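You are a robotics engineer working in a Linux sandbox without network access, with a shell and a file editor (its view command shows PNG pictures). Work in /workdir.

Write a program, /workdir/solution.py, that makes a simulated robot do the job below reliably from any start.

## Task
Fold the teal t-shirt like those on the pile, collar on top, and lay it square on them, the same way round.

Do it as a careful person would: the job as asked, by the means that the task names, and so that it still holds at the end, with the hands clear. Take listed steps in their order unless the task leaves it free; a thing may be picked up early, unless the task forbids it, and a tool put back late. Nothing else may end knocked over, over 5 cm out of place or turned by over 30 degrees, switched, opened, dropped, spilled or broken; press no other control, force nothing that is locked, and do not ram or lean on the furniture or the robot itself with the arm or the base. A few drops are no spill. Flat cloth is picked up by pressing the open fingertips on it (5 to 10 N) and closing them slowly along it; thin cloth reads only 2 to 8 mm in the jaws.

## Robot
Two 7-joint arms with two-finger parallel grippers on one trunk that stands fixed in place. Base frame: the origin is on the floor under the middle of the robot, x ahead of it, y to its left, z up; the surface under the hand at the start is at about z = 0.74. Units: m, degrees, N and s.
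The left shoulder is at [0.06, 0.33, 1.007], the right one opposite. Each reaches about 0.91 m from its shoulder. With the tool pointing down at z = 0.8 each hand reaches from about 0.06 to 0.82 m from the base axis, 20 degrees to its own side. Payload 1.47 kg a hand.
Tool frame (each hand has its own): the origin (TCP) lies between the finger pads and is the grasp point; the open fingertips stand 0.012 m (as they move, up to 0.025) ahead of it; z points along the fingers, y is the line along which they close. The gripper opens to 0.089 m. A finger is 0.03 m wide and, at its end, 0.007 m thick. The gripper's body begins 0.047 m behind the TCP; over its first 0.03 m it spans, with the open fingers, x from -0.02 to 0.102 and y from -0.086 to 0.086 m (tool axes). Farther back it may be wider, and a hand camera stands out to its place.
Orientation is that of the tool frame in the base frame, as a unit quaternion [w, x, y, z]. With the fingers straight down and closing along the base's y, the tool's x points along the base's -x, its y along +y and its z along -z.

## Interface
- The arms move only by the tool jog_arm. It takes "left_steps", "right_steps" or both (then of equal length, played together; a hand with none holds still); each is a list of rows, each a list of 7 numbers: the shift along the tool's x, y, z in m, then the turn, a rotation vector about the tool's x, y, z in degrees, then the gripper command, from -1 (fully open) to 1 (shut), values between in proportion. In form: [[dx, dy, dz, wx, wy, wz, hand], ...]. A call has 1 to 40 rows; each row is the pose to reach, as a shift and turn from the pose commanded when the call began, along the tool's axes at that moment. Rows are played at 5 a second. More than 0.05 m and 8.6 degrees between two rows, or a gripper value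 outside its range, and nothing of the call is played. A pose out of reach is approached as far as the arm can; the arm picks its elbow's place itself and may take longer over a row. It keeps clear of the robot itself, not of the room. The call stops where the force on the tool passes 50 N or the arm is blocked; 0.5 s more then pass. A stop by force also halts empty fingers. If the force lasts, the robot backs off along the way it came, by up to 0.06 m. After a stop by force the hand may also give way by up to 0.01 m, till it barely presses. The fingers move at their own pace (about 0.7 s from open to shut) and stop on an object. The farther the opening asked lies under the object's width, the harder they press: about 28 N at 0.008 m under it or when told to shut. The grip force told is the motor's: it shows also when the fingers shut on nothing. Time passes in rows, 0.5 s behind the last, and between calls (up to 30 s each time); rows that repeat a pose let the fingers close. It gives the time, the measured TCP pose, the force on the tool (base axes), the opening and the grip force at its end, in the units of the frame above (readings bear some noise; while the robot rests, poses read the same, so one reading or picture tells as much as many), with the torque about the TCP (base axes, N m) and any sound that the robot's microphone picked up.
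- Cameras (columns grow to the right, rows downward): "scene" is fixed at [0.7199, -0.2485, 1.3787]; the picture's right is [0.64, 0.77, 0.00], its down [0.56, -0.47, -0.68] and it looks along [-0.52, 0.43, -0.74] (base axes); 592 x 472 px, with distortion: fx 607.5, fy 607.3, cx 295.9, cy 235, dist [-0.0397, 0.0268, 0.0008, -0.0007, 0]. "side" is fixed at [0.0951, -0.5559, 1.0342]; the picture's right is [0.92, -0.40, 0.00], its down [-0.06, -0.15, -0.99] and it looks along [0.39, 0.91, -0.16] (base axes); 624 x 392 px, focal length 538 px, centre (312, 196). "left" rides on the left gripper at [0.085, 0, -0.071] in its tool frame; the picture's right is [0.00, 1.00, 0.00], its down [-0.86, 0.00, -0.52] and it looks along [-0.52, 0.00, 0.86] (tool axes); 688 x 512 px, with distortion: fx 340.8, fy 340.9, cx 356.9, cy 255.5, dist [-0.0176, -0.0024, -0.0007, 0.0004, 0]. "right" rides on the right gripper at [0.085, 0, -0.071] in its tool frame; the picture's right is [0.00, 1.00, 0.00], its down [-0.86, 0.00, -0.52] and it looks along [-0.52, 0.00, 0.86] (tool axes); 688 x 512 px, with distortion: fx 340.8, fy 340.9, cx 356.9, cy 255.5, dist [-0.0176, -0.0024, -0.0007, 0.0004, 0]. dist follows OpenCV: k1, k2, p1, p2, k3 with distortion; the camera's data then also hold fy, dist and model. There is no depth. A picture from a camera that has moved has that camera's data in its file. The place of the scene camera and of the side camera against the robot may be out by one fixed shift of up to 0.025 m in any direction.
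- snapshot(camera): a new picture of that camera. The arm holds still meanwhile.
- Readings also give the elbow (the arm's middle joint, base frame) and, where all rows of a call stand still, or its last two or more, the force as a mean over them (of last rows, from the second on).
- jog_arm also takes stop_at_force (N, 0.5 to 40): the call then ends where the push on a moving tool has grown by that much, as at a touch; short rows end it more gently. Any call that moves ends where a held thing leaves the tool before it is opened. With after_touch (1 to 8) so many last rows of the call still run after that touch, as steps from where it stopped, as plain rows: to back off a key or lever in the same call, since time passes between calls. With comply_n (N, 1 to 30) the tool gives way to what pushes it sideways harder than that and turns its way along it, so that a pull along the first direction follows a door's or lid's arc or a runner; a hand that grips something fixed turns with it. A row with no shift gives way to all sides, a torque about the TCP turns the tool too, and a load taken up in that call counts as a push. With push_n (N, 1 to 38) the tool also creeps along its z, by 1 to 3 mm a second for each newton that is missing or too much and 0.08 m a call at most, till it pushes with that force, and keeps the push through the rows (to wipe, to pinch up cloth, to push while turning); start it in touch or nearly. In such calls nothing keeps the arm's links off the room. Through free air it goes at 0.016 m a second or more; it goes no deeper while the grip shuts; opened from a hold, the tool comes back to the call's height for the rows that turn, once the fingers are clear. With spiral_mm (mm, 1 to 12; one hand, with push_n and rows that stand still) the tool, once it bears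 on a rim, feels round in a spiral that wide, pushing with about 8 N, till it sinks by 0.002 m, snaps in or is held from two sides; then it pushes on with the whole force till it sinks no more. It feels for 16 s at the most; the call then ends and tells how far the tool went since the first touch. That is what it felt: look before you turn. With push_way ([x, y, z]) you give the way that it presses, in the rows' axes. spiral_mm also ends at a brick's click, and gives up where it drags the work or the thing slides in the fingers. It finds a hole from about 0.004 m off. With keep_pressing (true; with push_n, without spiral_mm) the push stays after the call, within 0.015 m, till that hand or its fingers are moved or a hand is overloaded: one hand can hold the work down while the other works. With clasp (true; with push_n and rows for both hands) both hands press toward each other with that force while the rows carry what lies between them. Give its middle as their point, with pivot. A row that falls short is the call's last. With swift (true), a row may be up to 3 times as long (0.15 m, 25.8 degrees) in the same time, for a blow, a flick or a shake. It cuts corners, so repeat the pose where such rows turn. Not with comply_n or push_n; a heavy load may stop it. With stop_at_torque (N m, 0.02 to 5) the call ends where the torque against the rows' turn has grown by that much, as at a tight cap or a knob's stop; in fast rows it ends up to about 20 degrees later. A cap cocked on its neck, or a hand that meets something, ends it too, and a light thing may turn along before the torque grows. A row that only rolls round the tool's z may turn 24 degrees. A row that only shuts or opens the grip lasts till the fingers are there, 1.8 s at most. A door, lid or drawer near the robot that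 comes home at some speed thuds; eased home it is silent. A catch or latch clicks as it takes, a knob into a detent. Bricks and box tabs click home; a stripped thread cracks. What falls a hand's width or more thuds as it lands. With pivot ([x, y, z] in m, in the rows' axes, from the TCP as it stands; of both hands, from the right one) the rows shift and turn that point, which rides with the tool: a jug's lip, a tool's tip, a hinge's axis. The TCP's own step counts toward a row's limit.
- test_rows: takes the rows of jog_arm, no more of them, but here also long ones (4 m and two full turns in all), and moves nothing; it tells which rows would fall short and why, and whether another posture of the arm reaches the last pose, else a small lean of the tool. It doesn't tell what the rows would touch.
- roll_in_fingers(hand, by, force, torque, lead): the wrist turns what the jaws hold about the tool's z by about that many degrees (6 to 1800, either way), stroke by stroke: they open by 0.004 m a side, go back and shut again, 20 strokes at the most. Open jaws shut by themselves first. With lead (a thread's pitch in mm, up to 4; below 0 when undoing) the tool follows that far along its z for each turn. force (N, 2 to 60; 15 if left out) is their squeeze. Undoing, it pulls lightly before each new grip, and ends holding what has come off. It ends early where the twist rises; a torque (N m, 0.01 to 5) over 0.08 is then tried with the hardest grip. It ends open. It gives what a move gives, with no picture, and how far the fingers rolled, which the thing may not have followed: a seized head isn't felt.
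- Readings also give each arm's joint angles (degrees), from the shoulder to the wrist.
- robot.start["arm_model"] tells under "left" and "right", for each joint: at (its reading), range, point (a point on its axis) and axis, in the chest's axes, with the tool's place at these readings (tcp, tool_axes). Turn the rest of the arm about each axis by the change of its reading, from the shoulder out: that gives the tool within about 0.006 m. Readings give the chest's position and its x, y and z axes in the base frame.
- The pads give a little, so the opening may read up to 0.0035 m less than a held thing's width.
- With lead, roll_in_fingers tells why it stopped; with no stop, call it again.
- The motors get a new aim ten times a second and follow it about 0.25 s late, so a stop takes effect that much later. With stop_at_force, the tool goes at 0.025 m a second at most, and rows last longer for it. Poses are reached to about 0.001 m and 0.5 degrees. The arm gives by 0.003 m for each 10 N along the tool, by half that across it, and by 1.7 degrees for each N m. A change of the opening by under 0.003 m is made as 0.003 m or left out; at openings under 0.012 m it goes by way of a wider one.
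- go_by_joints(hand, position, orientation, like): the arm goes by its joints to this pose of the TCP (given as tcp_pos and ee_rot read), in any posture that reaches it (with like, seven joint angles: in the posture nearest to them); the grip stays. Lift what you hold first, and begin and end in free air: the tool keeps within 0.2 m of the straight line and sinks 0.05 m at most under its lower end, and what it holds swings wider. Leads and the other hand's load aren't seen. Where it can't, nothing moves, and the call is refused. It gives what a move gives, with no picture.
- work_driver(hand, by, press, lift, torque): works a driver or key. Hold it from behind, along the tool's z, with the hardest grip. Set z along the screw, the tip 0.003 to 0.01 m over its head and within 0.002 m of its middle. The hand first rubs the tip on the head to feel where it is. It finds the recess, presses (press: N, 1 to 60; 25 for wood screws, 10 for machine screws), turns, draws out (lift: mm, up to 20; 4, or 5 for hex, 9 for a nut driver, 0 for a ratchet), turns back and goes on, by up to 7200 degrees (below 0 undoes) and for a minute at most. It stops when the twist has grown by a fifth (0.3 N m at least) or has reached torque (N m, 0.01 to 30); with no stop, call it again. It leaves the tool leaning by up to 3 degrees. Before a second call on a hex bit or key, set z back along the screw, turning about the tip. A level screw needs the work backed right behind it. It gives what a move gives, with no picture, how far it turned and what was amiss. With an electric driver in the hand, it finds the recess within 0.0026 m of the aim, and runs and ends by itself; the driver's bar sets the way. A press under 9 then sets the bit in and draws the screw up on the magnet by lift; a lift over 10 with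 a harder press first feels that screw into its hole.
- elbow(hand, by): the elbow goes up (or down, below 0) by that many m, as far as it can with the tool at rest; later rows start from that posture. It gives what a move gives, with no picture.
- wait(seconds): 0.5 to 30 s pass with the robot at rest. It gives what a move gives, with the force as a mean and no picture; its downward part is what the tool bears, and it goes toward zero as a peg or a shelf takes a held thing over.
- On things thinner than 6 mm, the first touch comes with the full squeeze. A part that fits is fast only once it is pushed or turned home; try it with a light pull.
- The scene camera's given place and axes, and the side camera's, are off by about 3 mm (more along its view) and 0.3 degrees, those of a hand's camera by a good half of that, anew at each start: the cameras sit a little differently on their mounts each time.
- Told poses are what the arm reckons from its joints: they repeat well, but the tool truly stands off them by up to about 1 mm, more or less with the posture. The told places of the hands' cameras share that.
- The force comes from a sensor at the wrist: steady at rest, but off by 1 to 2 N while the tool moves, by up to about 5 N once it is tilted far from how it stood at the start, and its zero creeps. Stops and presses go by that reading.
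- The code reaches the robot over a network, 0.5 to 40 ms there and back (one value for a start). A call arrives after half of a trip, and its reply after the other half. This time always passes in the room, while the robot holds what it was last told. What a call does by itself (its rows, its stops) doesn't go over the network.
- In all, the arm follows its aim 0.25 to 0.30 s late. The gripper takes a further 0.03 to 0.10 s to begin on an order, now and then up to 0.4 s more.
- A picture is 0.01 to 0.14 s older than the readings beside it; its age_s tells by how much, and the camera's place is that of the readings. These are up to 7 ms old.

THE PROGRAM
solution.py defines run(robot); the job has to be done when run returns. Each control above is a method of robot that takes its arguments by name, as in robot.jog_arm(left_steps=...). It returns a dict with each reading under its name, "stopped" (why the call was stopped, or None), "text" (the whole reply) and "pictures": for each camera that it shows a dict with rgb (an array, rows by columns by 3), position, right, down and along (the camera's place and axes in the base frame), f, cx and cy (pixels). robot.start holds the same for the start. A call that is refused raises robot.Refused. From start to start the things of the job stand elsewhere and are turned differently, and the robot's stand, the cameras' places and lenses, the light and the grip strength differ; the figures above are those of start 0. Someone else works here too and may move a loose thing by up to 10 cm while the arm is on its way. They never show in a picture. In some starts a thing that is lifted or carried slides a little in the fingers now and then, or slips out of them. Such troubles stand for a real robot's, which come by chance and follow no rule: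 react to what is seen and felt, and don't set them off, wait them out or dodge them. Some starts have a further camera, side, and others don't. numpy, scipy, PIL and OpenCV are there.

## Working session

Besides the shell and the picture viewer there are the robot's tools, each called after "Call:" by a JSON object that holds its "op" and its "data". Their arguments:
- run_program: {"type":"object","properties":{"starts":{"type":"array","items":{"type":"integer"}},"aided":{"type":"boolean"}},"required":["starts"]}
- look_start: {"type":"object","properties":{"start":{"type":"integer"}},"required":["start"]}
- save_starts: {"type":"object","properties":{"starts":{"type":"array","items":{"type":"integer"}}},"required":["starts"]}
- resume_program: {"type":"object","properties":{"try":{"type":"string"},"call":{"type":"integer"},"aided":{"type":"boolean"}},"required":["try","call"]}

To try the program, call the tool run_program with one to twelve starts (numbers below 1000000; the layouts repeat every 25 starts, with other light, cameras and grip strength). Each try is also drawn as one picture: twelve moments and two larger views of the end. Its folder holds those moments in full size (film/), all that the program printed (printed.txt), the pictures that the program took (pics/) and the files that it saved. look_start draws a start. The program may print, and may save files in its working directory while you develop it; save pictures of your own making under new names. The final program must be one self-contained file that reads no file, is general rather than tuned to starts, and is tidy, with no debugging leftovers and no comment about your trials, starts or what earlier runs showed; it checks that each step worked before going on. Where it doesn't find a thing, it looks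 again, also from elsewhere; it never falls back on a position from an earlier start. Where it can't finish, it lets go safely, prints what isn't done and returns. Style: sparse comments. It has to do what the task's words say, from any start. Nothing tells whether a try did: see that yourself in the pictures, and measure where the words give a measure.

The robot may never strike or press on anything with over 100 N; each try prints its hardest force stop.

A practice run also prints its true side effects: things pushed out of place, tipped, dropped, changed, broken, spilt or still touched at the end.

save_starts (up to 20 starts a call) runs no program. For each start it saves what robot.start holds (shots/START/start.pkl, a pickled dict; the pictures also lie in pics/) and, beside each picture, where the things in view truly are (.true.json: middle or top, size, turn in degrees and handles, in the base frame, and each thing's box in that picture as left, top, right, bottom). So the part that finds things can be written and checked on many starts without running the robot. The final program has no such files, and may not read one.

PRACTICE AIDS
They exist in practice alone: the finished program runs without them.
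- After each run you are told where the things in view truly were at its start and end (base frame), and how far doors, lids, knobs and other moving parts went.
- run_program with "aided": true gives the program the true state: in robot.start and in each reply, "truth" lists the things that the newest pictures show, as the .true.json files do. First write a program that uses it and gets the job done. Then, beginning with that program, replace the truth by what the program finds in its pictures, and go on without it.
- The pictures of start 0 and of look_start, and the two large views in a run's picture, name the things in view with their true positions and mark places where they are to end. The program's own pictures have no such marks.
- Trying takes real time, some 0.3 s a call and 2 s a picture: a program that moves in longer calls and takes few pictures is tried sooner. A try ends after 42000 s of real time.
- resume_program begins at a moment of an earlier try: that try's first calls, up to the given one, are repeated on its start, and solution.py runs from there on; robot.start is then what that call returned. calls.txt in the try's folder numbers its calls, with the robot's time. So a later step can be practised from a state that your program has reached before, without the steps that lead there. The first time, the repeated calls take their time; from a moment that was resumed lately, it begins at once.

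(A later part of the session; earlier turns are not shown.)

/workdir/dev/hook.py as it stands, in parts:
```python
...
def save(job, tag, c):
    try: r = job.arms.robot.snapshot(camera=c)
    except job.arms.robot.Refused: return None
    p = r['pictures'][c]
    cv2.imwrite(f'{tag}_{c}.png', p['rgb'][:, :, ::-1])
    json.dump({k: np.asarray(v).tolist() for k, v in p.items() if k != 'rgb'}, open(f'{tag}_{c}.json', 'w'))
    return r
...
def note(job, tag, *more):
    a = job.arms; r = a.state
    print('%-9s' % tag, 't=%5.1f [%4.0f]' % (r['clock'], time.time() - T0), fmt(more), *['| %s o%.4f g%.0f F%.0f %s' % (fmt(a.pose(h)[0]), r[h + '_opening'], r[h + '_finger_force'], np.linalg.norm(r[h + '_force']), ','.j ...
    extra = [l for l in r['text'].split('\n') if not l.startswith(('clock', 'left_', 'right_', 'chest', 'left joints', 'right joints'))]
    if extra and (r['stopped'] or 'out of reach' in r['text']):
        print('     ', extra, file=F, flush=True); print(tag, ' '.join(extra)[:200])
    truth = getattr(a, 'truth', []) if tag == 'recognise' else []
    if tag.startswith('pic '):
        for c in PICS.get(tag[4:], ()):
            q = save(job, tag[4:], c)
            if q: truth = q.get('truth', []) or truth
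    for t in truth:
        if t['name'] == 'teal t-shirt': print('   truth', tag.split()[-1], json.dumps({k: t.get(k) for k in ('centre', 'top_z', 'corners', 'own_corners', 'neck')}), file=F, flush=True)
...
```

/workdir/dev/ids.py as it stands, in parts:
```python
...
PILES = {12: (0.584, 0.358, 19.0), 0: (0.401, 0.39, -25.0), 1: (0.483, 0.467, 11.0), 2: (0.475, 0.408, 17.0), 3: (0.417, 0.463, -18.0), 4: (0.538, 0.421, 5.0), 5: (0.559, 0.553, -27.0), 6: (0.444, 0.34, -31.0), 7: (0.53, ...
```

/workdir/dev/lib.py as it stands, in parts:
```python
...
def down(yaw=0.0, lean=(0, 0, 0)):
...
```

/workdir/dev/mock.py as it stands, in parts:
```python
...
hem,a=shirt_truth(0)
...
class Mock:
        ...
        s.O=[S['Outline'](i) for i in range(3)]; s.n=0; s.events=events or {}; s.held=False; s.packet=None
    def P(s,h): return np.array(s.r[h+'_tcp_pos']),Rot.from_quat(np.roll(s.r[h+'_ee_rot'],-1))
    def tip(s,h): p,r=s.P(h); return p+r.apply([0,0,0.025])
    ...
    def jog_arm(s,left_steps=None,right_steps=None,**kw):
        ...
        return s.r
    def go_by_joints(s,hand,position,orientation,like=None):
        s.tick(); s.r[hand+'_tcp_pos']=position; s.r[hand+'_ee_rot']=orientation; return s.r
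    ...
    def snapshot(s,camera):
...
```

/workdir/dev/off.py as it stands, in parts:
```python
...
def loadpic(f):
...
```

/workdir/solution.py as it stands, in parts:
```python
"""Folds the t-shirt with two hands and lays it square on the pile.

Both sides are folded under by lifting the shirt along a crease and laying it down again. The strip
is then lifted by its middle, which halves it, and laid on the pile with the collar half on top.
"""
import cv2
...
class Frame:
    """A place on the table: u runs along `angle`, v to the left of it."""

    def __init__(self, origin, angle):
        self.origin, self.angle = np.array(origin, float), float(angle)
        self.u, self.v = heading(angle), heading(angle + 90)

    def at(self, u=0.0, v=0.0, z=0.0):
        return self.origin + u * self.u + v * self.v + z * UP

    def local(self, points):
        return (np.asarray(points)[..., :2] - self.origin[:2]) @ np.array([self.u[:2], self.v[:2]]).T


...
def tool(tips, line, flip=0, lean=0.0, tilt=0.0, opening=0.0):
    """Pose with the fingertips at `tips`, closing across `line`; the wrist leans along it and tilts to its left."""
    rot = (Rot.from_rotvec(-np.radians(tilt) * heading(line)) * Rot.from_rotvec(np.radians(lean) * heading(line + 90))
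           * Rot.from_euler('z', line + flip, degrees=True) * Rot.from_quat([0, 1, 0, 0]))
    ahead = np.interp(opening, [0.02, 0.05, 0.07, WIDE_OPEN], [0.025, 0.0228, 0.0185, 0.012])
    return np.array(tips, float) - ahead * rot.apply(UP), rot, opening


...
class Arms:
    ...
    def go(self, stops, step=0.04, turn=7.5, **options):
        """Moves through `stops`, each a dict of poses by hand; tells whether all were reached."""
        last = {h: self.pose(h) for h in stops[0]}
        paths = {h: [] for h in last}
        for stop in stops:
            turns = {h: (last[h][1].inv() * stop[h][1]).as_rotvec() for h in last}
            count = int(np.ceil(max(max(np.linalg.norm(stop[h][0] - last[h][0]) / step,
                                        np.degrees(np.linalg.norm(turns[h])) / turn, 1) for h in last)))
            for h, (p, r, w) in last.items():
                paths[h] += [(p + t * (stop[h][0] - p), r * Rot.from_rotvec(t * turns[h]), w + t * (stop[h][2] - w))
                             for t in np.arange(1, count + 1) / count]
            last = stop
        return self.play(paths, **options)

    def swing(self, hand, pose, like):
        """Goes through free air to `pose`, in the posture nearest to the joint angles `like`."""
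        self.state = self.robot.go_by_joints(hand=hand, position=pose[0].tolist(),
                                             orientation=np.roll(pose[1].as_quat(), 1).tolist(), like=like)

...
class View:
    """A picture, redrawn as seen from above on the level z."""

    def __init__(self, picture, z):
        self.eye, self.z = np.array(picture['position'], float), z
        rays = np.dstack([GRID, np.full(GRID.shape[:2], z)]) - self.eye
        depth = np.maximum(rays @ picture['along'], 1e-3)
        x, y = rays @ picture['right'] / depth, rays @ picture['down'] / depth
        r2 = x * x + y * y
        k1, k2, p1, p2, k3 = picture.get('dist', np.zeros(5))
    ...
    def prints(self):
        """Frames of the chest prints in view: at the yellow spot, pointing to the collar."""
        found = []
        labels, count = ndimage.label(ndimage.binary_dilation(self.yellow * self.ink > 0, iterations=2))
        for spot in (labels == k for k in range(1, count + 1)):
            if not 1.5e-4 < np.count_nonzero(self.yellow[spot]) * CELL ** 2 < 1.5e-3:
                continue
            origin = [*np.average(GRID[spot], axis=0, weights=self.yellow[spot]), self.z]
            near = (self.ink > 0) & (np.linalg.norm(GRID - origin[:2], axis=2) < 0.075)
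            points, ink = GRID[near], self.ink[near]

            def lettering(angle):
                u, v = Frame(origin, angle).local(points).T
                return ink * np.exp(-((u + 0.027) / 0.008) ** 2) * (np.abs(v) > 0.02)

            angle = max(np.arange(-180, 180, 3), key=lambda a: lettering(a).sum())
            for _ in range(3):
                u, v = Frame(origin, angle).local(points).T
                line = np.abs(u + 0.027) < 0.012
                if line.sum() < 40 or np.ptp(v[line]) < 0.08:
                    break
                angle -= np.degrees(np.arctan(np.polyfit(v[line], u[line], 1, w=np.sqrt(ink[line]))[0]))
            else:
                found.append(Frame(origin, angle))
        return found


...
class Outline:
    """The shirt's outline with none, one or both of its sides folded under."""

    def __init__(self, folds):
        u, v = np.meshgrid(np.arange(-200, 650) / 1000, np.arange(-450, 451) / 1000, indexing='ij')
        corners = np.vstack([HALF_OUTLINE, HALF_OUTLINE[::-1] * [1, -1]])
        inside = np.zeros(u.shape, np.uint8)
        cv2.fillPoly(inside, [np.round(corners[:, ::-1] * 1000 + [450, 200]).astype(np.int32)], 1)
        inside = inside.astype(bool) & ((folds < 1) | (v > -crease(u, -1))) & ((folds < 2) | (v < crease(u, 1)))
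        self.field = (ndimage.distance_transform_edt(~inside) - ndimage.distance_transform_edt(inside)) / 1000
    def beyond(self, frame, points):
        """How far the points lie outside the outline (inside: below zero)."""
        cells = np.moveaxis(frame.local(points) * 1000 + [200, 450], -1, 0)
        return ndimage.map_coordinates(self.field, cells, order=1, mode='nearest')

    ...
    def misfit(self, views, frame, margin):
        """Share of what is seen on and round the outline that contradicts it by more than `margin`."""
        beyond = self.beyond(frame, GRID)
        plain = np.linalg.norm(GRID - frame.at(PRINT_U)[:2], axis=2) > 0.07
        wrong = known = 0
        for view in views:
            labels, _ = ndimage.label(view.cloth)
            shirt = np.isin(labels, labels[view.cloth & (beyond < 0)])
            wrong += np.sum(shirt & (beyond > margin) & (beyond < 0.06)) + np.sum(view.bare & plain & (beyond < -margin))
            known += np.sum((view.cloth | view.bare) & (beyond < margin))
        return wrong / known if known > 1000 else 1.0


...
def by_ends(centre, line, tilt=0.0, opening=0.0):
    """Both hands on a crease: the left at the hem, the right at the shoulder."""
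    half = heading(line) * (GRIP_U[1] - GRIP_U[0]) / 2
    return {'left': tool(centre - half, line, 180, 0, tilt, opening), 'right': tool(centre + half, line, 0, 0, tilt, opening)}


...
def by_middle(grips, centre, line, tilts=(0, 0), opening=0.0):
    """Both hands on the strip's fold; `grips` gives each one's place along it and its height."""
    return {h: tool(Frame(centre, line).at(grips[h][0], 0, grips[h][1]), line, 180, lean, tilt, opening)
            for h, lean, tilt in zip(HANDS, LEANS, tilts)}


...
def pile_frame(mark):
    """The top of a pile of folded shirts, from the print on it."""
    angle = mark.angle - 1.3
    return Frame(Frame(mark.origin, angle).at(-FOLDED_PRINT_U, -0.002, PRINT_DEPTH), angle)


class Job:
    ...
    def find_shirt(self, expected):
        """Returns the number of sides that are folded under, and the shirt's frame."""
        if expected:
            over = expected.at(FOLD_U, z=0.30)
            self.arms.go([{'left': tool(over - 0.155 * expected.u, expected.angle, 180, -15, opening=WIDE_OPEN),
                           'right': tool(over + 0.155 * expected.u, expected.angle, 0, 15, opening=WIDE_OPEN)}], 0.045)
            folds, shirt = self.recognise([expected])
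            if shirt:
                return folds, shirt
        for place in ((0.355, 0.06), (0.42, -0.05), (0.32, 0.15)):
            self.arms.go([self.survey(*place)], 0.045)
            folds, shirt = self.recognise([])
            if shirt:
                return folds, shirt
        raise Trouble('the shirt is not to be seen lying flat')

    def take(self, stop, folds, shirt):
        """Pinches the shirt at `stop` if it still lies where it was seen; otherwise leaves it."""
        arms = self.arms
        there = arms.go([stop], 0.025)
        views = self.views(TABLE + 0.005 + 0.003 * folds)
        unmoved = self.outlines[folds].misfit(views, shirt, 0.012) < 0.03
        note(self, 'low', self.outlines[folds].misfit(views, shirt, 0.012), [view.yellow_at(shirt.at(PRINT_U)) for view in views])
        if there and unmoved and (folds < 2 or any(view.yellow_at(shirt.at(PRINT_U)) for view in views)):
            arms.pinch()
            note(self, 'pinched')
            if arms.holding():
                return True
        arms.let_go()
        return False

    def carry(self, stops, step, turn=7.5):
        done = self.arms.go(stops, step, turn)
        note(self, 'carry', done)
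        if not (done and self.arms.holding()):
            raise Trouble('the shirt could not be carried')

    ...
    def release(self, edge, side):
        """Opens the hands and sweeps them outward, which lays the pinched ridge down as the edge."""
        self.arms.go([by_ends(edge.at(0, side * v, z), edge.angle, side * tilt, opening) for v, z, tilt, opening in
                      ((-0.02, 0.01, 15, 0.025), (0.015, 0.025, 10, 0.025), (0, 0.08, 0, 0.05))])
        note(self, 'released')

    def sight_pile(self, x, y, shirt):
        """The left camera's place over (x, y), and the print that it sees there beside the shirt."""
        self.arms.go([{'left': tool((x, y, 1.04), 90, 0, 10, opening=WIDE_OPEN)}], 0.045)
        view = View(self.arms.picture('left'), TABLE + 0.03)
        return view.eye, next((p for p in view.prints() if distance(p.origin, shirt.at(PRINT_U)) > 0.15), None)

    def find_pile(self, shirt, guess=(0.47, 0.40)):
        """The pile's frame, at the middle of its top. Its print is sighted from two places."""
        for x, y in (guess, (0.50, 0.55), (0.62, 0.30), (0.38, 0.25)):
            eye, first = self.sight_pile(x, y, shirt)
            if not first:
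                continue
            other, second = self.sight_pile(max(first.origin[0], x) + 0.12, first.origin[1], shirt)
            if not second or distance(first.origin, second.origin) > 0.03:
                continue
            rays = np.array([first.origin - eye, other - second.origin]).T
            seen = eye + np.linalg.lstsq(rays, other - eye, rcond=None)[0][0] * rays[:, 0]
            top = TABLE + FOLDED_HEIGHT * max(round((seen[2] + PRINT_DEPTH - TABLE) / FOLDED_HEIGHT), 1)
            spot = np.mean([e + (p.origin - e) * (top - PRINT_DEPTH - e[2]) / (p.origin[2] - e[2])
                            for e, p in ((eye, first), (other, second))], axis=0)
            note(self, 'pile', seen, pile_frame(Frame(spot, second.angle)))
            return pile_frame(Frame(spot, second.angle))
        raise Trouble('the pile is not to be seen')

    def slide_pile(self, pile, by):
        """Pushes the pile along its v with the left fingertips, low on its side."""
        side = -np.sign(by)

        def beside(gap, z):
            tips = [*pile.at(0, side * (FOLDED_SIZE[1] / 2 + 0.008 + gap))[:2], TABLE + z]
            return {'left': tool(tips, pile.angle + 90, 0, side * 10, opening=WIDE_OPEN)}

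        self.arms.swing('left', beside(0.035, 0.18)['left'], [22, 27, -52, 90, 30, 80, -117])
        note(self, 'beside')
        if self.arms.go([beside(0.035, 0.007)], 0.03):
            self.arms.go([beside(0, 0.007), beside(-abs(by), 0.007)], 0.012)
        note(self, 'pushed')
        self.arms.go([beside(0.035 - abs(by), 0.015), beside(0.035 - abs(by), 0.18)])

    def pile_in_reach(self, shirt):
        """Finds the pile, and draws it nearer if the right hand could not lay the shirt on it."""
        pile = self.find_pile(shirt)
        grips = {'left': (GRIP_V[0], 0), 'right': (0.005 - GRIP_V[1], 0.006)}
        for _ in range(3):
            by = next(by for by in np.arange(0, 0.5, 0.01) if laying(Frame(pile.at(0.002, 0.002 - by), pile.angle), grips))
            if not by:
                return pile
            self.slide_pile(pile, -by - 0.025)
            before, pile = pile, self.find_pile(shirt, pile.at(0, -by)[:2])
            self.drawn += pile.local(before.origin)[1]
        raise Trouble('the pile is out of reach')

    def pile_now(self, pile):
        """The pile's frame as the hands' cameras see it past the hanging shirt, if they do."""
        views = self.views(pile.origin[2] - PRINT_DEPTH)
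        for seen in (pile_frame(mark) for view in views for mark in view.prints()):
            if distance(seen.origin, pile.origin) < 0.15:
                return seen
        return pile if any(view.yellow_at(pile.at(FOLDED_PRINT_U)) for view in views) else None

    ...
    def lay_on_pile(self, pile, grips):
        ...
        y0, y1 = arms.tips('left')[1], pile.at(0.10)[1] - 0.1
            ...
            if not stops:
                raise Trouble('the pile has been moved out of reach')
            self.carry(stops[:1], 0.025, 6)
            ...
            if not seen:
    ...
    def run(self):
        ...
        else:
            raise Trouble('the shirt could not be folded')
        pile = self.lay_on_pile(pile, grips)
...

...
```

```bash
cd /workdir; mkdir -p dev/old; cp dev/p_*.py dev/hook.py dev/var.py dev/old/; cat > dev/final.py <<'E'
"""Folds the t-shirt with two hands and lays it square on the pile.

Each side is folded under by lifting the shirt along a crease and laying it down again. The strip
is then lifted by its middle, which halves it, and laid on the pile with the collar half on top.
"""
import cv2
import numpy as np
from scipy import ndimage
from scipy.optimize import least_squares
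from scipy.spatial.transform import Rotation as Rot

HANDS = ('left', 'right')
UP = np.array([0.0, 0.0, 1.0])
TABLE = 0.74
WIDE_OPEN = 0.089
RIGHT_SHOULDER = np.array([0.06, -0.33, 1.007])
WRIST = (0.247, 0.076)  # behind and beside the TCP
ARM_LENGTH = 0.641

# The flat shirt, as (u, v): u from the hem toward the collar, v from the middle line.
HALF_OUTLINE = np.array([(0, 0.167), (0.261, 0.167), (0.247, 0.202), (0.336, 0.259), (0.40, 0.148),
                         (0.435, 0.066), (0.446, 0.054), (0.435, 0.032), (0.431, 0)])
PRINT_U = 0.291
GRIP_U = (0.02, 0.40)
CREASE_V = (0.088, 0.082)
FOLD_U = 0.21

# A folded shirt, from the middle of its top.
FOLDED_HALF = np.array([0.1145, 0.0945])
FOLDED_HEIGHT = 0.021
FOLDED_PRINT_U = -0.0405
PRINT_DEPTH = 0.01

# The hands on the strip's fold: their place along it and height, and the lean that keeps the wrists apart.
FOLD_GRIPS = {'left': (0.048, 0.0), 'right': (-0.041, 0.006)}
FOLD_LEANS = {'left': 12, 'right': -38}
# The fold's way over the pile: u, height, share of the right hand's extra tilt, left tilt, right tilt.
LAYING = ((0.10, 0.25, 1, 20, 15), (0.10, 0.175, 1, 20, 15), (0.004, 0.10, 0.5, 20, 15),
          (-0.058, 0.04, 0.2, 15, 15), (-0.078, 0.02, 0, 12, 15))
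LAYING_V = -0.002

CELL = 0.002
GRID = np.dstack(np.meshgrid(np.arange(0.14, 0.88, CELL), np.arange(-0.60, 0.80, CELL), indexing='ij'))


class Trouble(Exception):
    pass


class CarryFailed(Trouble):
    pass


def heading(angle):
    return np.array([np.cos(np.radians(angle)), np.sin(np.radians(angle)), 0.0])


def distance(a, b):
    return np.linalg.norm(a[:2] - b[:2])


def turn_between(a, b):
    return abs((a.angle - b.angle + 180) % 360 - 180)


class Frame:
    """A place on the table: u runs along `angle`, v to the left of it."""

    def __init__(self, origin, angle):
        self.origin, self.angle = np.array(origin, float), float(angle)
        self.u, self.v = heading(angle), heading(angle + 90)

    def at(self, u=0.0, v=0.0, z=0.0):
        return self.origin + u * self.u + v * self.v + z * UP

    def shifted(self, u=0.0, v=0.0, z=0.0):
        return Frame(self.at(u, v, z), self.angle)

    def local(self, points):
        return (np.asarray(points)[..., :2] - self.origin[:2]) @ np.array([self.u[:2], self.v[:2]]).T


# ---------------------------------------------------------------- arms

def tool(tips, line, flip=0, lean=0.0, tilt=0.0, opening=0.0):
    """Pose with the fingertips at `tips`, closing across `line`; the wrist leans along it and tilts to its left."""
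    rot = (Rot.from_rotvec(-np.radians(tilt) * heading(line)) * Rot.from_rotvec(np.radians(lean) * heading(line + 90))
           * Rot.from_euler('z', line + flip, degrees=True) * Rot.from_quat([0, 1, 0, 0]))
    ahead = np.interp(opening, [0.02, 0.05, 0.07, WIDE_OPEN], [0.025, 0.0228, 0.0185, 0.012])
    return np.array(tips, float) - ahead * rot.apply(UP), rot, opening


def right_arm_reaches(pose):
    x, y, z = pose[1].inv().apply(RIGHT_SHOULDER - pose[0])
    return np.hypot(z + WRIST[0], np.hypot(x, y) - WRIST[1]) < ARM_LENGTH


class Arms:
    def __init__(self, robot):
        self.robot, self.state = robot, robot.start
        self.asked = {hand: WIDE_OPEN for hand in HANDS}

    def pose(self, hand):
        rot = Rot.from_quat(np.roll(self.state[hand + '_ee_rot'], -1))
        return np.array(self.state[hand + '_tcp_pos'], float), rot, self.asked[hand]

    def tips(self, hand):
        here, rot, _ = self.pose(hand)
        return here + 0.025 * rot.apply(UP)

    def rows(self, hand, path):
        here, rot, _ = self.pose(hand)
        back = rot.inv()
        return [[*back.apply(p - here).tolist(), *(back * r).as_rotvec(degrees=True).tolist(),
                 float(np.clip(1 - 2 * w / WIDE_OPEN, -1, 1))] for p, r, w in path]

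    def play(self, paths, **options):
        for i in range(0, len(next(iter(paths.values()))), 40):
            part = {h: path[i:i + 40] for h, path in paths.items()}
            self.state = self.robot.jog_arm(**{h + '_steps': self.rows(h, path) for h, path in part.items()}, **options)
            self.asked.update({h: path[-1][2] for h, path in part.items()})
            if self.state['stopped']:
                return False
        return 'out of reach' not in self.state['text']

    def go(self, stops, step=0.04, turn=7.5):
        """Moves through `stops`, each a dict of poses by hand; tells whether all were reached."""
        last = {h: self.pose(h) for h in stops[0]}
        paths = {h: [] for h in last}
        for stop in stops:
            turns = {h: (last[h][1].inv() * stop[h][1]).as_rotvec() for h in last}
            count = int(np.ceil(max(max(np.linalg.norm(stop[h][0] - last[h][0]) / step,
                                        np.degrees(np.linalg.norm(turns[h])) / turn, 1) for h in last)))
            for h, (p, r, w) in last.items():
                paths[h] += [(p + t * (stop[h][0] - p), r * Rot.from_rotvec(t * turns[h]), w + t * (stop[h][2] - w))
                             for t in np.arange(1, count + 1) / count]
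            last = stop
        return self.play(paths)

    def swing(self, hand, pose, like):
        """Goes through free air to `pose`, in the posture nearest to the joint angles `like`."""
        try:
            self.state = self.robot.go_by_joints(hand=hand, position=pose[0].tolist(),
                                                 orientation=np.roll(pose[1].as_quat(), 1).tolist(), like=like)
        except self.robot.Refused:
            self.go([{hand: pose}])

    def pinch(self):
        poses = {hand: self.pose(hand) for hand in HANDS}
        self.play({h: [(p, r, w * part) for part in (1, 1, 1, 0.75, 0.5, 0.25, 0, 0)] for h, (p, r, w) in poses.items()},
                  push_n=7)

    def holding(self):
        return all(0.0015 < self.state[hand + '_opening'] < 0.025 for hand in HANDS)

    def let_go(self):
        poses = {hand: self.pose(hand) for hand in HANDS}
        self.go([{h: (p + lift * UP, r, max(w, 0.05)) for h, (p, r, w) in poses.items()} for lift in (0.003, 0.01, 0.12)])

    def picture(self, camera):
        return self.robot.snapshot(camera=camera)['pictures'][camera]


# ---------------------------------------------------------------- vision

class View:
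    """A picture, redrawn as seen from above on the level z."""

    def __init__(self, picture, z):
        self.eye, self.z = np.array(picture['position'], float), z
        rays = np.dstack([GRID, np.full(GRID.shape[:2], z)]) - self.eye
        depth = np.maximum(rays @ picture['along'], 1e-3)
        x, y = rays @ picture['right'] / depth, rays @ picture['down'] / depth
        r2 = x * x + y * y
        k1, k2, p1, p2, k3 = picture.get('dist', np.zeros(5))
        radial = 1 + r2 * (k1 + r2 * (k2 + r2 * k3))
        col = picture['cx'] + picture['f'] * (x * radial + 2 * p1 * x * y + p2 * (r2 + 2 * x * x))
        row = picture['cy'] + picture.get('fy', picture['f']) * (y * radial + p1 * (r2 + 2 * y * y) + 2 * p2 * x * y)
        height, width = picture['rgb'].shape[:2]
        seen = (r2 < 2.5) & (col > 1) & (col < width - 2) & (row > 1) & (row < height - 2)
        seen &= np.linalg.norm(rays[..., :2], axis=2) < -1.4 * rays[..., 2]
        image = cv2.GaussianBlur(picture['rgb'].astype(np.float32), (0, 0), 0.8)
        maps = [np.where(seen, m, -9).astype(np.float32) for m in (col, row)]
        red, green, blue = np.moveaxis(cv2.remap(image, *maps, cv2.INTER_LINEAR), 2, 0)

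        teal = ndimage.binary_opening(seen & (green > 1.35 * red + 4) & (blue < 1.3 * green) & (blue > 0.6 * green))
        dye = np.median(red[teal]) if teal.any() else 0.0
        self.cloth = ndimage.binary_fill_holes(teal)
        self.bare = seen & ~self.cloth & (red > 1.5 * dye + 10)
        self.rim = self.cloth & ~ndimage.binary_erosion(self.cloth) & ndimage.binary_dilation(self.bare, iterations=3)
        self.ink = np.where(ndimage.binary_erosion(self.cloth, iterations=3), np.maximum(red - 1.5 * dye - 10, 0), 0)
        self.yellow = np.maximum((red - blue) / (red + blue + 10) - 0.25, 0)

    def yellow_at(self, point):
        return np.count_nonzero(self.yellow[np.linalg.norm(GRID - point[:2], axis=2) < 0.018]) >= 8

    def cloth_joined_to(self, region):
        labels, _ = ndimage.label(self.cloth)
        return np.isin(labels, labels[self.cloth & region])

    def prints(self):
        """Frames of the chest prints in view: at the yellow spot, pointing to the collar."""
        found = []
        labels, count = ndimage.label(ndimage.binary_dilation(self.yellow * self.ink > 0, iterations=2))
        for spot in (labels == k for k in range(1, count + 1)):
            if not 1.5e-4 < np.count_nonzero(self.yellow[spot]) * CELL ** 2 < 1.5e-3:
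                continue
            origin = [*np.average(GRID[spot], axis=0, weights=self.yellow[spot]), self.z]
            near = (self.ink > 0) & (np.linalg.norm(GRID - origin[:2], axis=2) < 0.075)
            points, ink = GRID[near], self.ink[near]

            def lettering(angle):
                u, v = Frame(origin, angle).local(points).T
                return np.sum(ink * np.exp(-((u + 0.027) / 0.008) ** 2) * (np.abs(v) > 0.02))

            angle = max(np.arange(-180, 180, 3), key=lettering)
            for _ in range(3):
                u, v = Frame(origin, angle).local(points).T
                line = np.abs(u + 0.027) < 0.012
                if line.sum() < 40 or np.ptp(v[line]) < 0.08:
                    break
                angle -= np.degrees(np.arctan(np.polyfit(v[line], u[line], 1, w=np.sqrt(ink[line]))[0]))
            else:
                found.append(Frame(origin, angle))
        return found


def crease(u):
    return CREASE_V[0] + (CREASE_V[1] - CREASE_V[0]) * (u - GRIP_U[0]) / (GRIP_U[1] - GRIP_U[0])


class Outline:
    """The shirt's outline with none, one or both of its sides folded under."""

    def __init__(self, folds):
        u, v = np.meshgrid(np.arange(-200, 650) / 1000, np.arange(-450, 451) / 1000, indexing='ij')
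        corners = np.vstack([HALF_OUTLINE, HALF_OUTLINE[::-1] * [1, -1]])
        inside = np.zeros(u.shape, np.uint8)
        cv2.fillPoly(inside, [np.round(corners[:, ::-1] * 1000 + [450, 200]).astype(np.int32)], 1)
        inside = inside.astype(bool) & ((folds < 1) | (v > -crease(u))) & ((folds < 2) | (v < crease(u)))
        self.field = (ndimage.distance_transform_edt(~inside) - ndimage.distance_transform_edt(inside)) / 1000

    def beyond(self, frame, points):
        """How far the points lie outside the outline (inside: below zero)."""
        cells = np.moveaxis(frame.local(points) * 1000 + [200, 450], -1, 0)
        return ndimage.map_coordinates(self.field, cells, order=1, mode='nearest')

    def fit(self, views, guess):
        rim = np.vstack([GRID[view.rim] for view in views])
        rim = rim[self.beyond(guess, rim) < 0.04]
        if len(rim) < 100:
            return guess

        def frame(x):
            return Frame(guess.at(FOLD_U) + [x[0], x[1], 0], guess.angle + 300 * x[2]).shifted(-FOLD_U)

        x = np.zeros(3)
        for scale in (0.015, 0.004):
            x = least_squares(lambda x: self.beyond(frame(x - 1), rim), x + 1, loss='cauchy', f_scale=scale,
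                              diff_step=5e-4).x - 1
        return frame(x)

    def misfit(self, views, frame, margin):
        """Share of what is seen on and round the outline that contradicts it by more than `margin`."""
        beyond = self.beyond(frame, GRID)
        plain = np.linalg.norm(GRID - frame.at(PRINT_U)[:2], axis=2) > 0.07
        wrong = known = 0
        for view in views:
            wrong += np.sum(view.cloth_joined_to(beyond < 0) & (beyond > margin) & (beyond < 0.06))
            wrong += np.sum(view.bare & plain & (beyond < -margin))
            known += np.sum((view.cloth | view.bare) & (beyond < margin))
        return wrong / known if known > 1000 else 1.0


def pile_under(mark):
    """The top of a pile of folded shirts, from the print on it."""
    return Frame(mark.origin, mark.angle - 1.3).shifted(-FOLDED_PRINT_U, -0.002, PRINT_DEPTH)


# ---------------------------------------------------------------- poses

def crease_frame(shirt, side):
    hem, shoulder = (shirt.at(u, side * crease(u)) for u in GRIP_U)
    return Frame([*(hem + shoulder)[:2] / 2, TABLE], np.degrees(np.arctan2(*(shoulder - hem)[1::-1])))


def by_ends(centre, line, tilt=0.0, opening=0.0):
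    """Both hands on a crease: the left at the hem, the right at the shoulder."""
    half = heading(line) * (GRIP_U[1] - GRIP_U[0]) / 2
    return {'left': tool(centre - half, line, 180, 0, tilt, opening),
            'right': tool(centre + half, line, 0, 0, tilt, opening)}


def by_middle(grips, centre, line, tilts=(0, 0), opening=0.0):
    """Both hands on the strip's fold; `grips` gives each one's place along it and its height."""
    return {h: tool(Frame(centre, line).at(grips[h][0], 0, grips[h][1]), line, 180, FOLD_LEANS[h], tilt, opening)
            for h, tilt in zip(HANDS, tilts)}


def laying(pile, grips):
    """Stops that lay the hanging shirt on the pile, or None. The right hand tilts as far as its reach demands."""
    for tilt, short in ((25, 0), (40, 0), (55, 0), (65, 0), (65, 0.007), (70, 0.012)):
        stops = [by_middle(grips, pile.at(u - share * short, LAYING_V - share * short, z), pile.angle + 90,
                           (left, right + share * (tilt - right))) for u, z, share, left, right in LAYING]
        if all(right_arm_reaches(stop['right']) for stop in stops):
            return stops
    return None


def over(pile, height=0.23):
    return {'left': tool(pile.at(0, -0.06, height), pile.angle + 90, 180, -20, opening=WIDE_OPEN)}


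# ---------------------------------------------------------------- the job

class Job:
    def __init__(self, robot):
        self.arms = Arms(robot)
        self.outlines = [Outline(folds) for folds in range(3)]
        self.trail = []  # the way that the shirt has come since it was pinched
        self.drawn = 0.0  # how far the pile has been drawn from its place

    def views(self, z=TABLE + 0.005):
        return [View(self.arms.picture(hand), z) for hand in HANDS]

    def recognise(self, guesses):
        views = self.views()
        fits = []
        for guess in guesses + [mark.shifted(-PRINT_U) for view in views for mark in view.prints()]:
            for folds, outline in enumerate(self.outlines):
                frame = outline.fit(views, guess)
                fits.append((outline.misfit(views, frame, 0.015), folds, frame))
        fits = [fit for fit in fits if fit[0] < 0.04]
        return min(fits, key=lambda fit: fit[0])[1:] if fits else None

    def find_shirt(self, expected):
        """Returns the number of sides that are folded under, and the shirt's frame."""
        arms = self.arms
        if expected:
            above = expected.shifted(FOLD_U, z=0.30)
            arms.go([{'left': tool(above.at(-0.155), above.angle, 180, -15, opening=WIDE_OPEN),
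                      'right': tool(above.at(0.155), above.angle, 0, 15, opening=WIDE_OPEN)}], 0.045)
            found = self.recognise([expected])
            if found:
                return found
        for x, y in ((0.355, 0.06), (0.42, -0.05), (0.32, 0.15)):
            survey = {h: tool((x, y + dy, 1.17), 0, opening=WIDE_OPEN) for h, dy in zip(HANDS, (0.21, -0.21))}
            for hand in HANDS:
                if (arms.pose(hand)[1].inv() * survey[hand][1]).magnitude() > 2:
                    arms.swing(hand, survey[hand], [45, -25, -15, 105, -7, 100, -150])
            arms.go([survey], 0.045)
            found = self.recognise([])
            if found:
                return found
        raise Trouble('the shirt is not to be seen lying flat')

    def take(self, stop, folds, shirt):
        """Pinches the shirt at `stop` if it still lies where it was seen; otherwise leaves it."""
        arms = self.arms
        if arms.go([stop], 0.025):
            views = self.views(TABLE + 0.005 + 0.003 * folds)
            unmoved = self.outlines[folds].misfit(views, shirt, 0.012) < 0.03
            if unmoved and (folds < 2 or any(view.yellow_at(shirt.at(PRINT_U)) for view in views)):
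                arms.pinch()
                if arms.holding():
                    self.trail = [{h: (p + 0.01 * UP, r, 0.0) for h, (p, r, _) in stop.items()}]
                    return True
        arms.let_go()
        return False

    def carry(self, stops, step, turn=7.5):
        self.trail += stops
        if not (self.arms.go(stops, step, turn) and self.arms.holding()):
            raise CarryFailed('the shirt could not be carried')

    def put_back(self):
        """Takes what the hands still hold back the way it came, and lets go of it on the table."""
        if self.trail:
            gaps = [sum(np.linalg.norm(stop[h][0] - self.arms.pose(h)[0]) for h in HANDS) for stop in self.trail]
            way, self.trail = self.trail[int(np.argmin(gaps))::-1], []
            if not self.arms.go(way, 0.03, 6):
                self.arms.go(way[-1:], 0.03, 6)
            self.arms.let_go()

    def release(self, edge, side):
        """Opens the hands and sweeps them outward, which lays the pinched ridge down as the edge."""
        self.trail = []
        self.arms.go([by_ends(edge.at(0, side * v, z), edge.angle, side * tilt, opening) for v, z, tilt, opening in
                      ((-0.02, 0.01, 15, 0.025), (0.015, 0.025, 10, 0.025), (0, 0.08, 0, 0.05))])

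    def fold_first_side(self, shirt):
        """Lifts the shirt clear, turns it to lie across the robot and draws it down. Returns its new frame."""
        line = crease_frame(shirt, -1)
        above = by_ends(line.at(z=0.12), line.angle, opening=WIDE_OPEN)
        self.arms.swing('right', above['right'], [-16, 51, 40, 79, -34, 63, -150])
        self.arms.swing('left', above['left'], [28, 23, 31, 129, -22, 33, 75])
        self.arms.go([by_ends(line.at(z=0.05), line.angle, opening=0.05)])
        if not self.take(by_ends(line.at(z=0.008), line.angle, opening=0.05), 0, shirt):
            return shirt

        middle = shirt.at(FOLD_U)[1]
        x0, y0 = line.origin[:2]
        y1, y2 = min(middle, 0.01), middle - np.clip(middle, -0.03, 0.03)
        turn = -90 - shirt.angle
        path = [(x0 - 0.005, y0 + 0.02, 0.09, 0, 0), (x0 / 2 + 0.21, (y0 + 0.07 + y1) / 2, 0.2, 0.08, 0),
                (0.45, y1, 0.29, 0.25, 0), (0.45, y1, 0.35, 0.4, 0), (0.465, y1, 0.36, 0.52, 0),
                (0.50, (y1 + y2) / 2, 0.36, 0.68, 0), (0.55, y2, 0.36, 0.84, -10), (0.62, y2, 0.36, 1, -20),
                (0.71, y2, 0.35, 1, -30)]
        self.carry([by_ends(np.array([x, y, TABLE + z]), line.angle + part * turn, tilt)
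                    for x, y, z, part, tilt in path], 0.035)
        edge = Frame((0.37, y2, TABLE), line.angle + turn)
        self.carry([by_ends(edge.at(0, v, z), edge.angle, tilt) for v, z, tilt in
                    ((0.34, 0.335, -30), (0.19, 0.16, -25), (0.04, 0.02, -15), (0.02, 0.008, -15))], 0.025)
        self.release(edge, -1)
        return Frame(edge.origin, -90).shifted(-np.mean(GRIP_U), np.mean(CREASE_V))

    def fold_second_side(self, shirt):
        """Lifts the other crease till its side hangs, and lays the shirt over it. Returns its new frame."""
        line = crease_frame(shirt, 1)
        self.arms.go([by_ends(line.at(z=0.06), line.angle, opening=0.05)], 0.045)
        if not self.take(by_ends(line.at(z=0.009), line.angle, opening=0.05), 1, shirt):
            return shirt
        path = [(-0.01, 0.035, 0), (-0.045, 0.09, 0), (-0.09, 0.138, 0), *[(-0.135, 0.15, 0)] * 3,
                (-0.12, 0.132, 0), (-0.04, 0.06, 10), (0, 0.018, 15), (0.015, 0.009, 15)]
        self.carry([by_ends(line.at(0, v, z), line.angle, tilt) for v, z, tilt in path], 0.02)
        self.release(line.shifted(v=0.035), 1)
        return shirt.shifted(v=0.035)

    def sight_pile(self, x, y, shirt):
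        """The left camera's place over (x, y), and the print that it sees there beside the shirt."""
        self.arms.go([{'left': tool((x, y, 1.04), 90, 0, 10, opening=WIDE_OPEN)}], 0.045)
        view = View(self.arms.picture('left'), TABLE + 0.03)
        return view.eye, next((mark for mark in view.prints() if distance(mark.origin, shirt.at(PRINT_U)) > 0.15), None)

    def find_pile(self, shirt, guess=(0.47, 0.40)):
        """The pile's frame, at the middle of its top. Its print is sighted from two places."""
        for x, y in (guess, (0.50, 0.55), (0.62, 0.30), (0.38, 0.25)):
            eye, first = self.sight_pile(x, y, shirt)
            if not first:
                continue
            other, second = self.sight_pile(max(first.origin[0], x) + 0.12, first.origin[1], shirt)
            if not second or distance(first.origin, second.origin) > 0.03:
                continue
            rays = np.array([first.origin - eye, other - second.origin]).T
            seen = eye + np.linalg.lstsq(rays, other - eye, rcond=None)[0][0] * rays[:, 0]
            top = TABLE + FOLDED_HEIGHT * max(round((seen[2] + PRINT_DEPTH - TABLE) / FOLDED_HEIGHT), 1)
            spot = np.mean([e + (mark.origin - e) * (top - PRINT_DEPTH - e[2]) / (mark.origin[2] - e[2])
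                            for e, mark in ((eye, first), (other, second))], axis=0)
            return pile_under(Frame(spot, second.angle))
        raise Trouble('the pile is not to be seen')

    def slide_pile(self, pile, by):
        """Pushes the pile along its v with the left fingertips, low on its side."""
        side = -np.sign(by)

        def beside(gap, z):
            tips = [*pile.at(0, side * (FOLDED_HALF[1] + 0.008 + gap))[:2], TABLE + z]
            return {'left': tool(tips, pile.angle + 90, 0, side * 10, opening=WIDE_OPEN)}

        self.arms.swing('left', beside(0.035, 0.18)['left'], [22, 27, -52, 90, 30, 80, -117])
        gap = 0.035
        if self.arms.go([beside(gap, 0.007)], 0.03):
            self.arms.go([beside(0, 0.007), beside(-abs(by), 0.007)], 0.012)
            gap -= abs(by)
        self.arms.go([beside(gap, 0.015), beside(gap, 0.18)])

    def pile_in_reach(self, shirt):
        """Finds the pile, and draws it nearer if the right hand could not lay the shirt on it."""
        pile = self.find_pile(shirt)
        grips = {**FOLD_GRIPS, 'right': np.add(FOLD_GRIPS['right'], (0.005, 0))}
        for _ in range(3):
            by = next((by for by in np.arange(0, 0.3, 0.01) if laying(pile.shifted(0.002, 0.002 - by), grips)), None)
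            if by is None:
                break
            if by == 0:
                return pile
            self.slide_pile(pile, -by - 0.025)
            before, pile = pile, self.find_pile(shirt, pile.at(0, -by)[:2])
            self.drawn += pile.local(before.origin)[1]
        raise Trouble('the pile is out of reach')

    def lift_by_middle(self, shirt):
        """Pinches the strip across its middle and lifts it. Returns where the hands hold it, or None."""
        arms = self.arms
        fold = Frame([*shirt.at(FOLD_U)[:2], TABLE], shirt.angle + 90)
        above = by_middle(FOLD_GRIPS, fold.at(z=0.12), fold.angle, opening=WIDE_OPEN)
        arms.swing('left', tool(fold.at(0.11, 0.15, 0.21), 0, 180, opening=WIDE_OPEN), [30, 35, 0, 90, 0, 60, 20])
        arms.swing('right', above['right'], [11, 23, 40, 135, -99, 42, 133])
        arms.go([above, by_middle(FOLD_GRIPS, fold.at(z=0.06), fold.angle, opening=0.078)], 0.045)
        low = {h: by_middle(FOLD_GRIPS, fold.at(0, v, 0.0085), fold.angle, opening=0.078)[h]
               for h, v in zip(HANDS, (0, 0.003))}
        if not self.take(low, 2, shirt):
            return None
        grips = {h: (fold.local(arms.tips(h))[0], arms.tips(h)[2] - arms.tips('left')[2]) for h in HANDS}
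        self.carry([by_middle(grips, fold.at(z=0.12), fold.angle, (5, 5)),
                    by_middle(grips, fold.at(0.01, 0.02, 0.24), fold.angle, (10, 10))], 0.025)
        return grips

    def pile_now(self, pile):
        """The pile's frame as the hands' cameras see it past the hanging shirt, if they do."""
        views = self.views(pile.origin[2] - PRINT_DEPTH)
        for seen in (pile_under(mark) for view in views for mark in view.prints()):
            if distance(seen.origin, pile.origin) < 0.15:
                return seen
        return pile if any(view.yellow_at(pile.at(FOLDED_PRINT_U)) for view in views) else None

    def lay_on_pile(self, pile, grips):
        """Lowers the hanging halves on the pile's far edge and draws the fold to its near one. Returns the pile."""
        arms = self.arms
        y0, y1 = arms.tips('left')[1], pile.at(0.10)[1] - 0.1
        near = [by_middle(grips, (x, y0 + part * (y1 - y0), 1.03), angle, tilts) for x, part, angle, tilts in
                ((0.53, 0.3, 15, (10, 10)), (0.56, 0.55, 40, (12, 15)), (0.56, 0.7, min(pile.angle + 90, 75), (15, 20)))]
        self.carry(near, 0.03, 6)
        for _ in range(4):
            stops = laying(pile, grips)
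            if not stops:
                raise CarryFailed('the pile has been moved out of reach')
            self.carry(stops[:1], 0.025, 6)
            seen = self.pile_now(pile)
            if not seen:
                self.carry(near[-1:], 0.025, 6)
                seen = self.pile_now(pile)
            if seen and distance(seen.origin, pile.origin) < 0.012 and turn_between(seen, pile) < 6:
                break
            pile = seen or pile
        else:
            raise CarryFailed('the pile is not to be seen')
        self.carry(stops, 0.02, 6)

        self.trail = []
        fold = pile.shifted(LAYING[-1][0], LAYING_V, LAYING[-1][1])
        arms.go([by_middle(grips, fold.at(u, 0, z), pile.angle + 90, tilts, opening) for u, z, tilts, opening in
                 ((0, 0.002, LAYING[-1][3:], 0.03), (-0.035, 0.012, (8, 12), 0.035), (-0.03, 0.08, (5, 12), 0.04))], 0.03)
        arms.go([{'left': tool(pile.at(-0.05, 0.08, 0.18), pile.angle + 90, 180, opening=WIDE_OPEN),
                  'right': tool((0.42, 0.1, 0.95), -90, 0, 10)},
                 {**over(pile), 'right': tool((0.40, -0.2, 0.95), -90)}], 0.045, 8.4)
        return pile

    def look_at_top(self, pile):
        """The print on top of the pile, and all the cloth there as points in the pile's frame."""
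        places = pile.local(GRID)
        for height in (0.23, 0.30):
            self.arms.go([over(pile, height)])
            view = View(self.arms.picture('left'), pile.origin[2] + 0.014)
            for mark in view.prints():
                if distance(mark.origin, pile.at(FOLDED_PRINT_U)) < 0.12:
                    return mark, places[view.cloth_joined_to((np.abs(places) < FOLDED_HALF).all(axis=2))]
        raise Trouble('the shirt does not show its front on the pile')

    def tuck(self, pile, side, cloth):
        """Nudges the shirt's side in where it stands out most, with the fingertips just above the pile."""
        out = side * cloth[:, 1]
        u = min(cloth[out > out.max() - 0.006, 0].mean(), 0.055)
        clear = out.max() + 0.015

        def at(v, z):
            return {'left': tool(pile.at(u, side * (v + 0.015), z), pile.angle + 90, 180, opening=0.04)}

        if self.arms.go([at(clear, 0.08), at(clear, 0.007)], 0.045):
            self.arms.go([at(0.074, 0.007)] * 2, 0.012)
        self.arms.go([at(0.105, 0.008), at(0.115, 0.08)])

    def square_up(self, pile):
        """Tucks in the sides that overhang. Returns the print's frame, and whether the shirt lies square."""
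        mark, cloth = self.look_at_top(pile)
        for side in sorted((1, -1), key=lambda side: -np.max(side * cloth[:, 1])):
            if 0.007 < np.max(side * cloth[:, 1]) - FOLDED_HALF[1] < 0.05:
                opposite = np.max(-side * cloth[:, 1])
                self.tuck(pile, side, cloth)
                mark, cloth = self.look_at_top(pile)
                if np.max(-side * cloth[:, 1]) > opposite + 0.01:  # the pile has gone along
                    break
        edges = np.array([cloth.max(axis=0), -cloth.min(axis=0)]) - FOLDED_HALF
        centred = distance(mark.origin, pile.at(FOLDED_PRINT_U)) < 0.025 and turn_between(mark, pile) < 12
        return mark, centred and -0.025 < edges.min() and edges.max() < 0.015

    def push_pile_back(self, pile, mark):
        for _ in range(3):
            if abs(self.drawn) < 0.02:
                return
            self.slide_pile(pile, self.drawn)
            home = pile.shifted(v=self.drawn)
            self.arms.swing('left', over(home)['left'], [0, 14, -24, 91, 29, 70, 43])
            before, mark = mark, self.look_at_top(home)[0]
            pile = Frame(pile.origin + mark.origin - before.origin, pile.angle)
            self.drawn = pile.local(home.origin)[1]

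    def fold_and_lay(self):
        """Looks at the shirt and does the step that is next, till it lies on the pile. Returns the pile."""
        expected, reason = None, 'the shirt could not be folded'
        for _ in range(8):
            folds, expected = self.find_shirt(expected)
            try:
                if folds == 0:
                    expected = self.fold_first_side(expected)
                elif folds == 1:
                    expected = self.fold_second_side(expected)
                else:
                    pile = self.pile_in_reach(expected)
                    grips = self.lift_by_middle(expected)
                    if grips:
                        return self.lay_on_pile(pile, grips)
            except CarryFailed as failure:
                reason = str(failure)
                self.put_back()
        raise Trouble(reason)

    def run(self):
        pile = self.fold_and_lay()
        mark, square = self.square_up(pile)
        self.push_pile_back(pile, mark)
        if not square:
            raise Trouble('the folded shirt is on the pile, but not square on it')
        if abs(self.drawn) > 0.04:
            raise Trouble('the folded shirt is on the pile, but the pile is not back in its place')


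def run(robot):
    job = Job(robot)
    try:
        job.run()
    except (Trouble, robot.Refused) as trouble:
        job.put_back()
        print('Not done: folding the shirt and laying it square on the pile;', trouble)
    else:
        print('The shirt lies folded on the pile.')
E
cp dev/final.py solution.py; awk 'length>120' solution.py; wc -l solution.py; time python3 dev/mock.py 0 5 24 12 9
```

```text
        self.play({h: [(p, r, w * part) for part in (1, 1, 1, 0.75, 0.5, 0.25, 0, 0)] for h, (p, r, w) in poses.items()},
        self.go([{h: (p + lift * UP, r, max(w, 0.05)) for h, (p, r, w) in poses.items()} for lift in (0.003, 0.01, 0.12)])
                ((0.53, 0.3, 15, (10, 10)), (0.56, 0.55, 40, (12, 15)), (0.56, 0.7, min(pile.angle + 90, 75), (15, 20)))]
                 ((0, 0.002, LAYING[-1][3:], 0.03), (-0.035, 0.012, (8, 12), 0.035), (-0.03, 0.08, (5, 12), 0.04))], 0.03)
626 solution.py
The shirt lies folded on the pile.
0 calls 30 folds 3 pile [0.401 0.39  0.772] packet (array([0.0048, 0.0044]), 0.3)
The shirt lies folded on the pile.
5 calls 42 folds 3 pile [0.559 0.554 0.772] packet (array([0.0041, 0.0044]), 0.3)
The shirt lies folded on the pile.
24 calls 42 folds 3 pile [0.446 0.474 0.772] packet (array([0.0045, 0.0044]), 0.3)
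The shirt lies folded on the pile.
12 calls 30 folds 3 pile [0.584 0.358 0.772] packet (array([0.0048, 0.0044]), 0.3)
The shirt lies folded on the pile.
9 calls 30 folds 3 pile [0.422 0.32  0.772] packet (array([0.0048, 0.0044]), 0.3)
real	0m14.889s
user	0m14.685s
sys	0m0.577s
```

```bash
cd /workdir; cat > dev/chk.py <<'E'
exec(open('/workdir/dev/off.py').read()); exec(open('/workdir/dev/ids.py').read())
S={}; exec(open('/workdir/solution.py').read(),S); Frame=S['Frame']; GRID=S['GRID']
import re
for d in sorted(glob.glob('/workdir/runs/01[56]_start*')):
  for tag in ('end','end2'):
    f=d+f'/{tag}_left.png'
    if not os.path.exists(f): continue
    t=open(d+'/log.txt').read(); px,py,pz,pa=map(float,re.findall(r'^pile  .*?F\((.*?)\)',t,re.M)[-1].split())
    pile=Frame((px,py,pz),pa); v=S['View'](loadpic(f),pz+0.014); pl=pile.local(GRID)
    c=pl[v.cloth_joined_to((np.abs(pl)<S['FOLDED_HALF']).all(axis=2))]
    print(d[-11:],tag,[(np.round((pile.local(m.origin)-[-0.0405,0])*1000).tolist(),round(m.angle-pa,1)) for m in v.prints()],np.round((np.array([c.max(0),-c.min(0)])-S['FOLDED_HALF'])*1000).tolist())
for k,(x,y,a) in sorted(PILES.items()):
    st=S['laying'](Frame((x,y,0.782),a),S['FOLD_GRIPS'])
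    print(k, st and round(np.degrees(np.arccos(-st[0]['right'][1].apply([0,0,1])[2]))), end='; ')
E
python3 dev/chk.py
```

```text
/015_start0 end [([-12.0, 2.0], -3.8)] [[-11.0, 13.0], [10.0, -1.0]]
/015_start0 end2 [([-12.0, 2.0], -4.5)] [[-11.0, 5.0], [10.0, -1.0]]
/015_start1 end [([-6.0, -5.0], -1.2)] [[-9.0, -2.0], [6.0, 8.0]]
/015_start1 end2 [([-6.0, -4.0], -1.3)] [[-11.0, -1.0], [6.0, 2.0]]
015_start10 end [([-10.0, 3.0], 1.6)] [[-11.0, 8.0], [10.0, -7.0]]
015_start10 end2 [([-10.0, 3.0], 1.1)] [[-12.0, 3.0], [10.0, -7.0]]
015_start12 end [([-3.0, 7.0], 3.6)] [[-4.0, 1.0], [10.0, -11.0]]
015_start18 end [([-2.0, 4.0], 1.7)] [[-4.0, 12.0], [5.0, 1.0]]
015_start18 end2 [([-2.0, 5.0], 1.3)] [[-2.0, 10.0], [5.0, -0.0]]
/015_start2 end [([-6.0, 5.0], -2.9)] [[-3.0, -6.0], [8.0, 8.0]]
/015_start2 end2 [([-7.0, 7.0], -1.8)] [[-5.0, -3.0], [10.0, 1.0]]
015_start20 end [([2.0, 4.0], 1.2)] [[-5.0, 12.0], [7.0, -3.0]]
015_start20 end2 [([0.0, -3.0], -1.3)] [[-8.0, -3.0], [7.0, 8.0]]
015_start21 end [([-5.0, -3.0], -0.6)] [[-10.0, 4.0], [9.0, 7.0]]
015_start21 end2 [([-9.0, 3.0], 3.3)] [[-15.0, 18.0], [18.0, -7.0]]
015_start24 end [([-12.0, 9.0], 7.2)] [[-13.0, 16.0], [27.0, -3.0]]
015_start24 end2 [([-15.0, 4.0], 3.8)] [[-18.0, 3.0], [25.0, 10.0]]
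/015_start5 end [([-9.0, -1.0], -3.1)] [[-14.0, -4.0], [23.0, 3.0]]
/015_start7 end [([-10.0, 8.0], -2.7)] [[-16.0, 2.0], [8.0, -10.0]]
/015_start9 end [([8.0, 4.0], -5.1)] [[3.0, 8.0], [7.0, 7.0]]
/015_start9 end2 [([7.0, 4.0], -5.4)] [[3.0, 3.0], [7.0, 3.0]]
/016_start0 end [([1.0, 9.0], 0.4)] [[-2.0, 0.0], [3.0, -9.0]]
016_start10 end [([5.0, -2.0], 0.4)] [[-1.0, 10.0], [3.0, -7.0]]
016_start10 end2 [([6.0, -4.0], -0.5)] [[-1.0, 0.0], [2.0, -6.0]]
016_start13 end [([10.0, -11.0], -0.9)] [[0.0, -2.0], [-2.0, 3.0]]
016_start14 end [([13.0, -2.0], 2.8)] [[8.0, -2.0], [-1.0, 18.0]]
016_start14 end2 [([7.0, 10.0], 7.6)] [[3.0, 7.0], [6.0, -9.0]]
/016_start2 end [([3.0, 11.0], 2.5)] [[-2.0, 17.0], [0.0, -13.0]]
/016_start2 end2 [([3.0, 10.0], 1.8)] [[-0.0, 4.0], [-0.0, -13.0]]
016_start21 end [([4.0, -1.0], -0.6)] [[1.0, -5.0], [-1.0, 5.0]]
016_start21 end2 [([-1.0, 4.0], 5.2)] [[-5.0, 10.0], [8.0, -8.0]]
/016_start3 end [([9.0, -5.0], 1.3)] [[-3.0, 10.0], [2.0, 4.0]]
/016_start3 end2 [([9.0, -5.0], 1.4)] [[-3.0, 2.0], [0.0, -3.0]]
/016_start4 end [([6.0, -4.0], 4.8)] [[2.0, 6.0], [5.0, 13.0]]
/016_start4 end2 [([-2.0, 12.0], 9.4)] [[-2.0, 17.0], [16.0, -16.0]]
/016_start6 end [([2.0, -3.0], 1.7)] [[-6.0, 11.0], [0.0, 4.0]]
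/016_start6 end2 [([3.0, -4.0], 1.8)] [[-4.0, 0.0], [-0.0, -4.0]]
/016_start7 end [([4.0, 9.0], -1.5)] [[-4.0, -0.0], [-1.0, -10.0]]
/016_start8 end [([10.0, 6.0], 7.7)] [[8.0, 9.0], [-2.0, 4.0]]
/016_start8 end2 [([4.0, 1.0], 4.0)] [[2.0, -7.0], [1.0, 5.0]]
/016_start9 end [([15.0, 3.0], 2.2)] [[8.0, 9.0], [-4.0, -5.0]]
/016_start9 end2 [([15.0, 1.0], 1.5)] [[8.0, -1.0], [-4.0, -4.0]]
0 44; 1 74; 2 63; 3 44; 4 71; 5 None; 6 44; 7 63; 8 63; 9 44; 10 44; 11 71; 12 74; 13 44; 14 44; 15 63; 16 53; 17 71; 18 None; 19 63; 20 None; 21 63; 22 44; 23 53; 24 None; 
```

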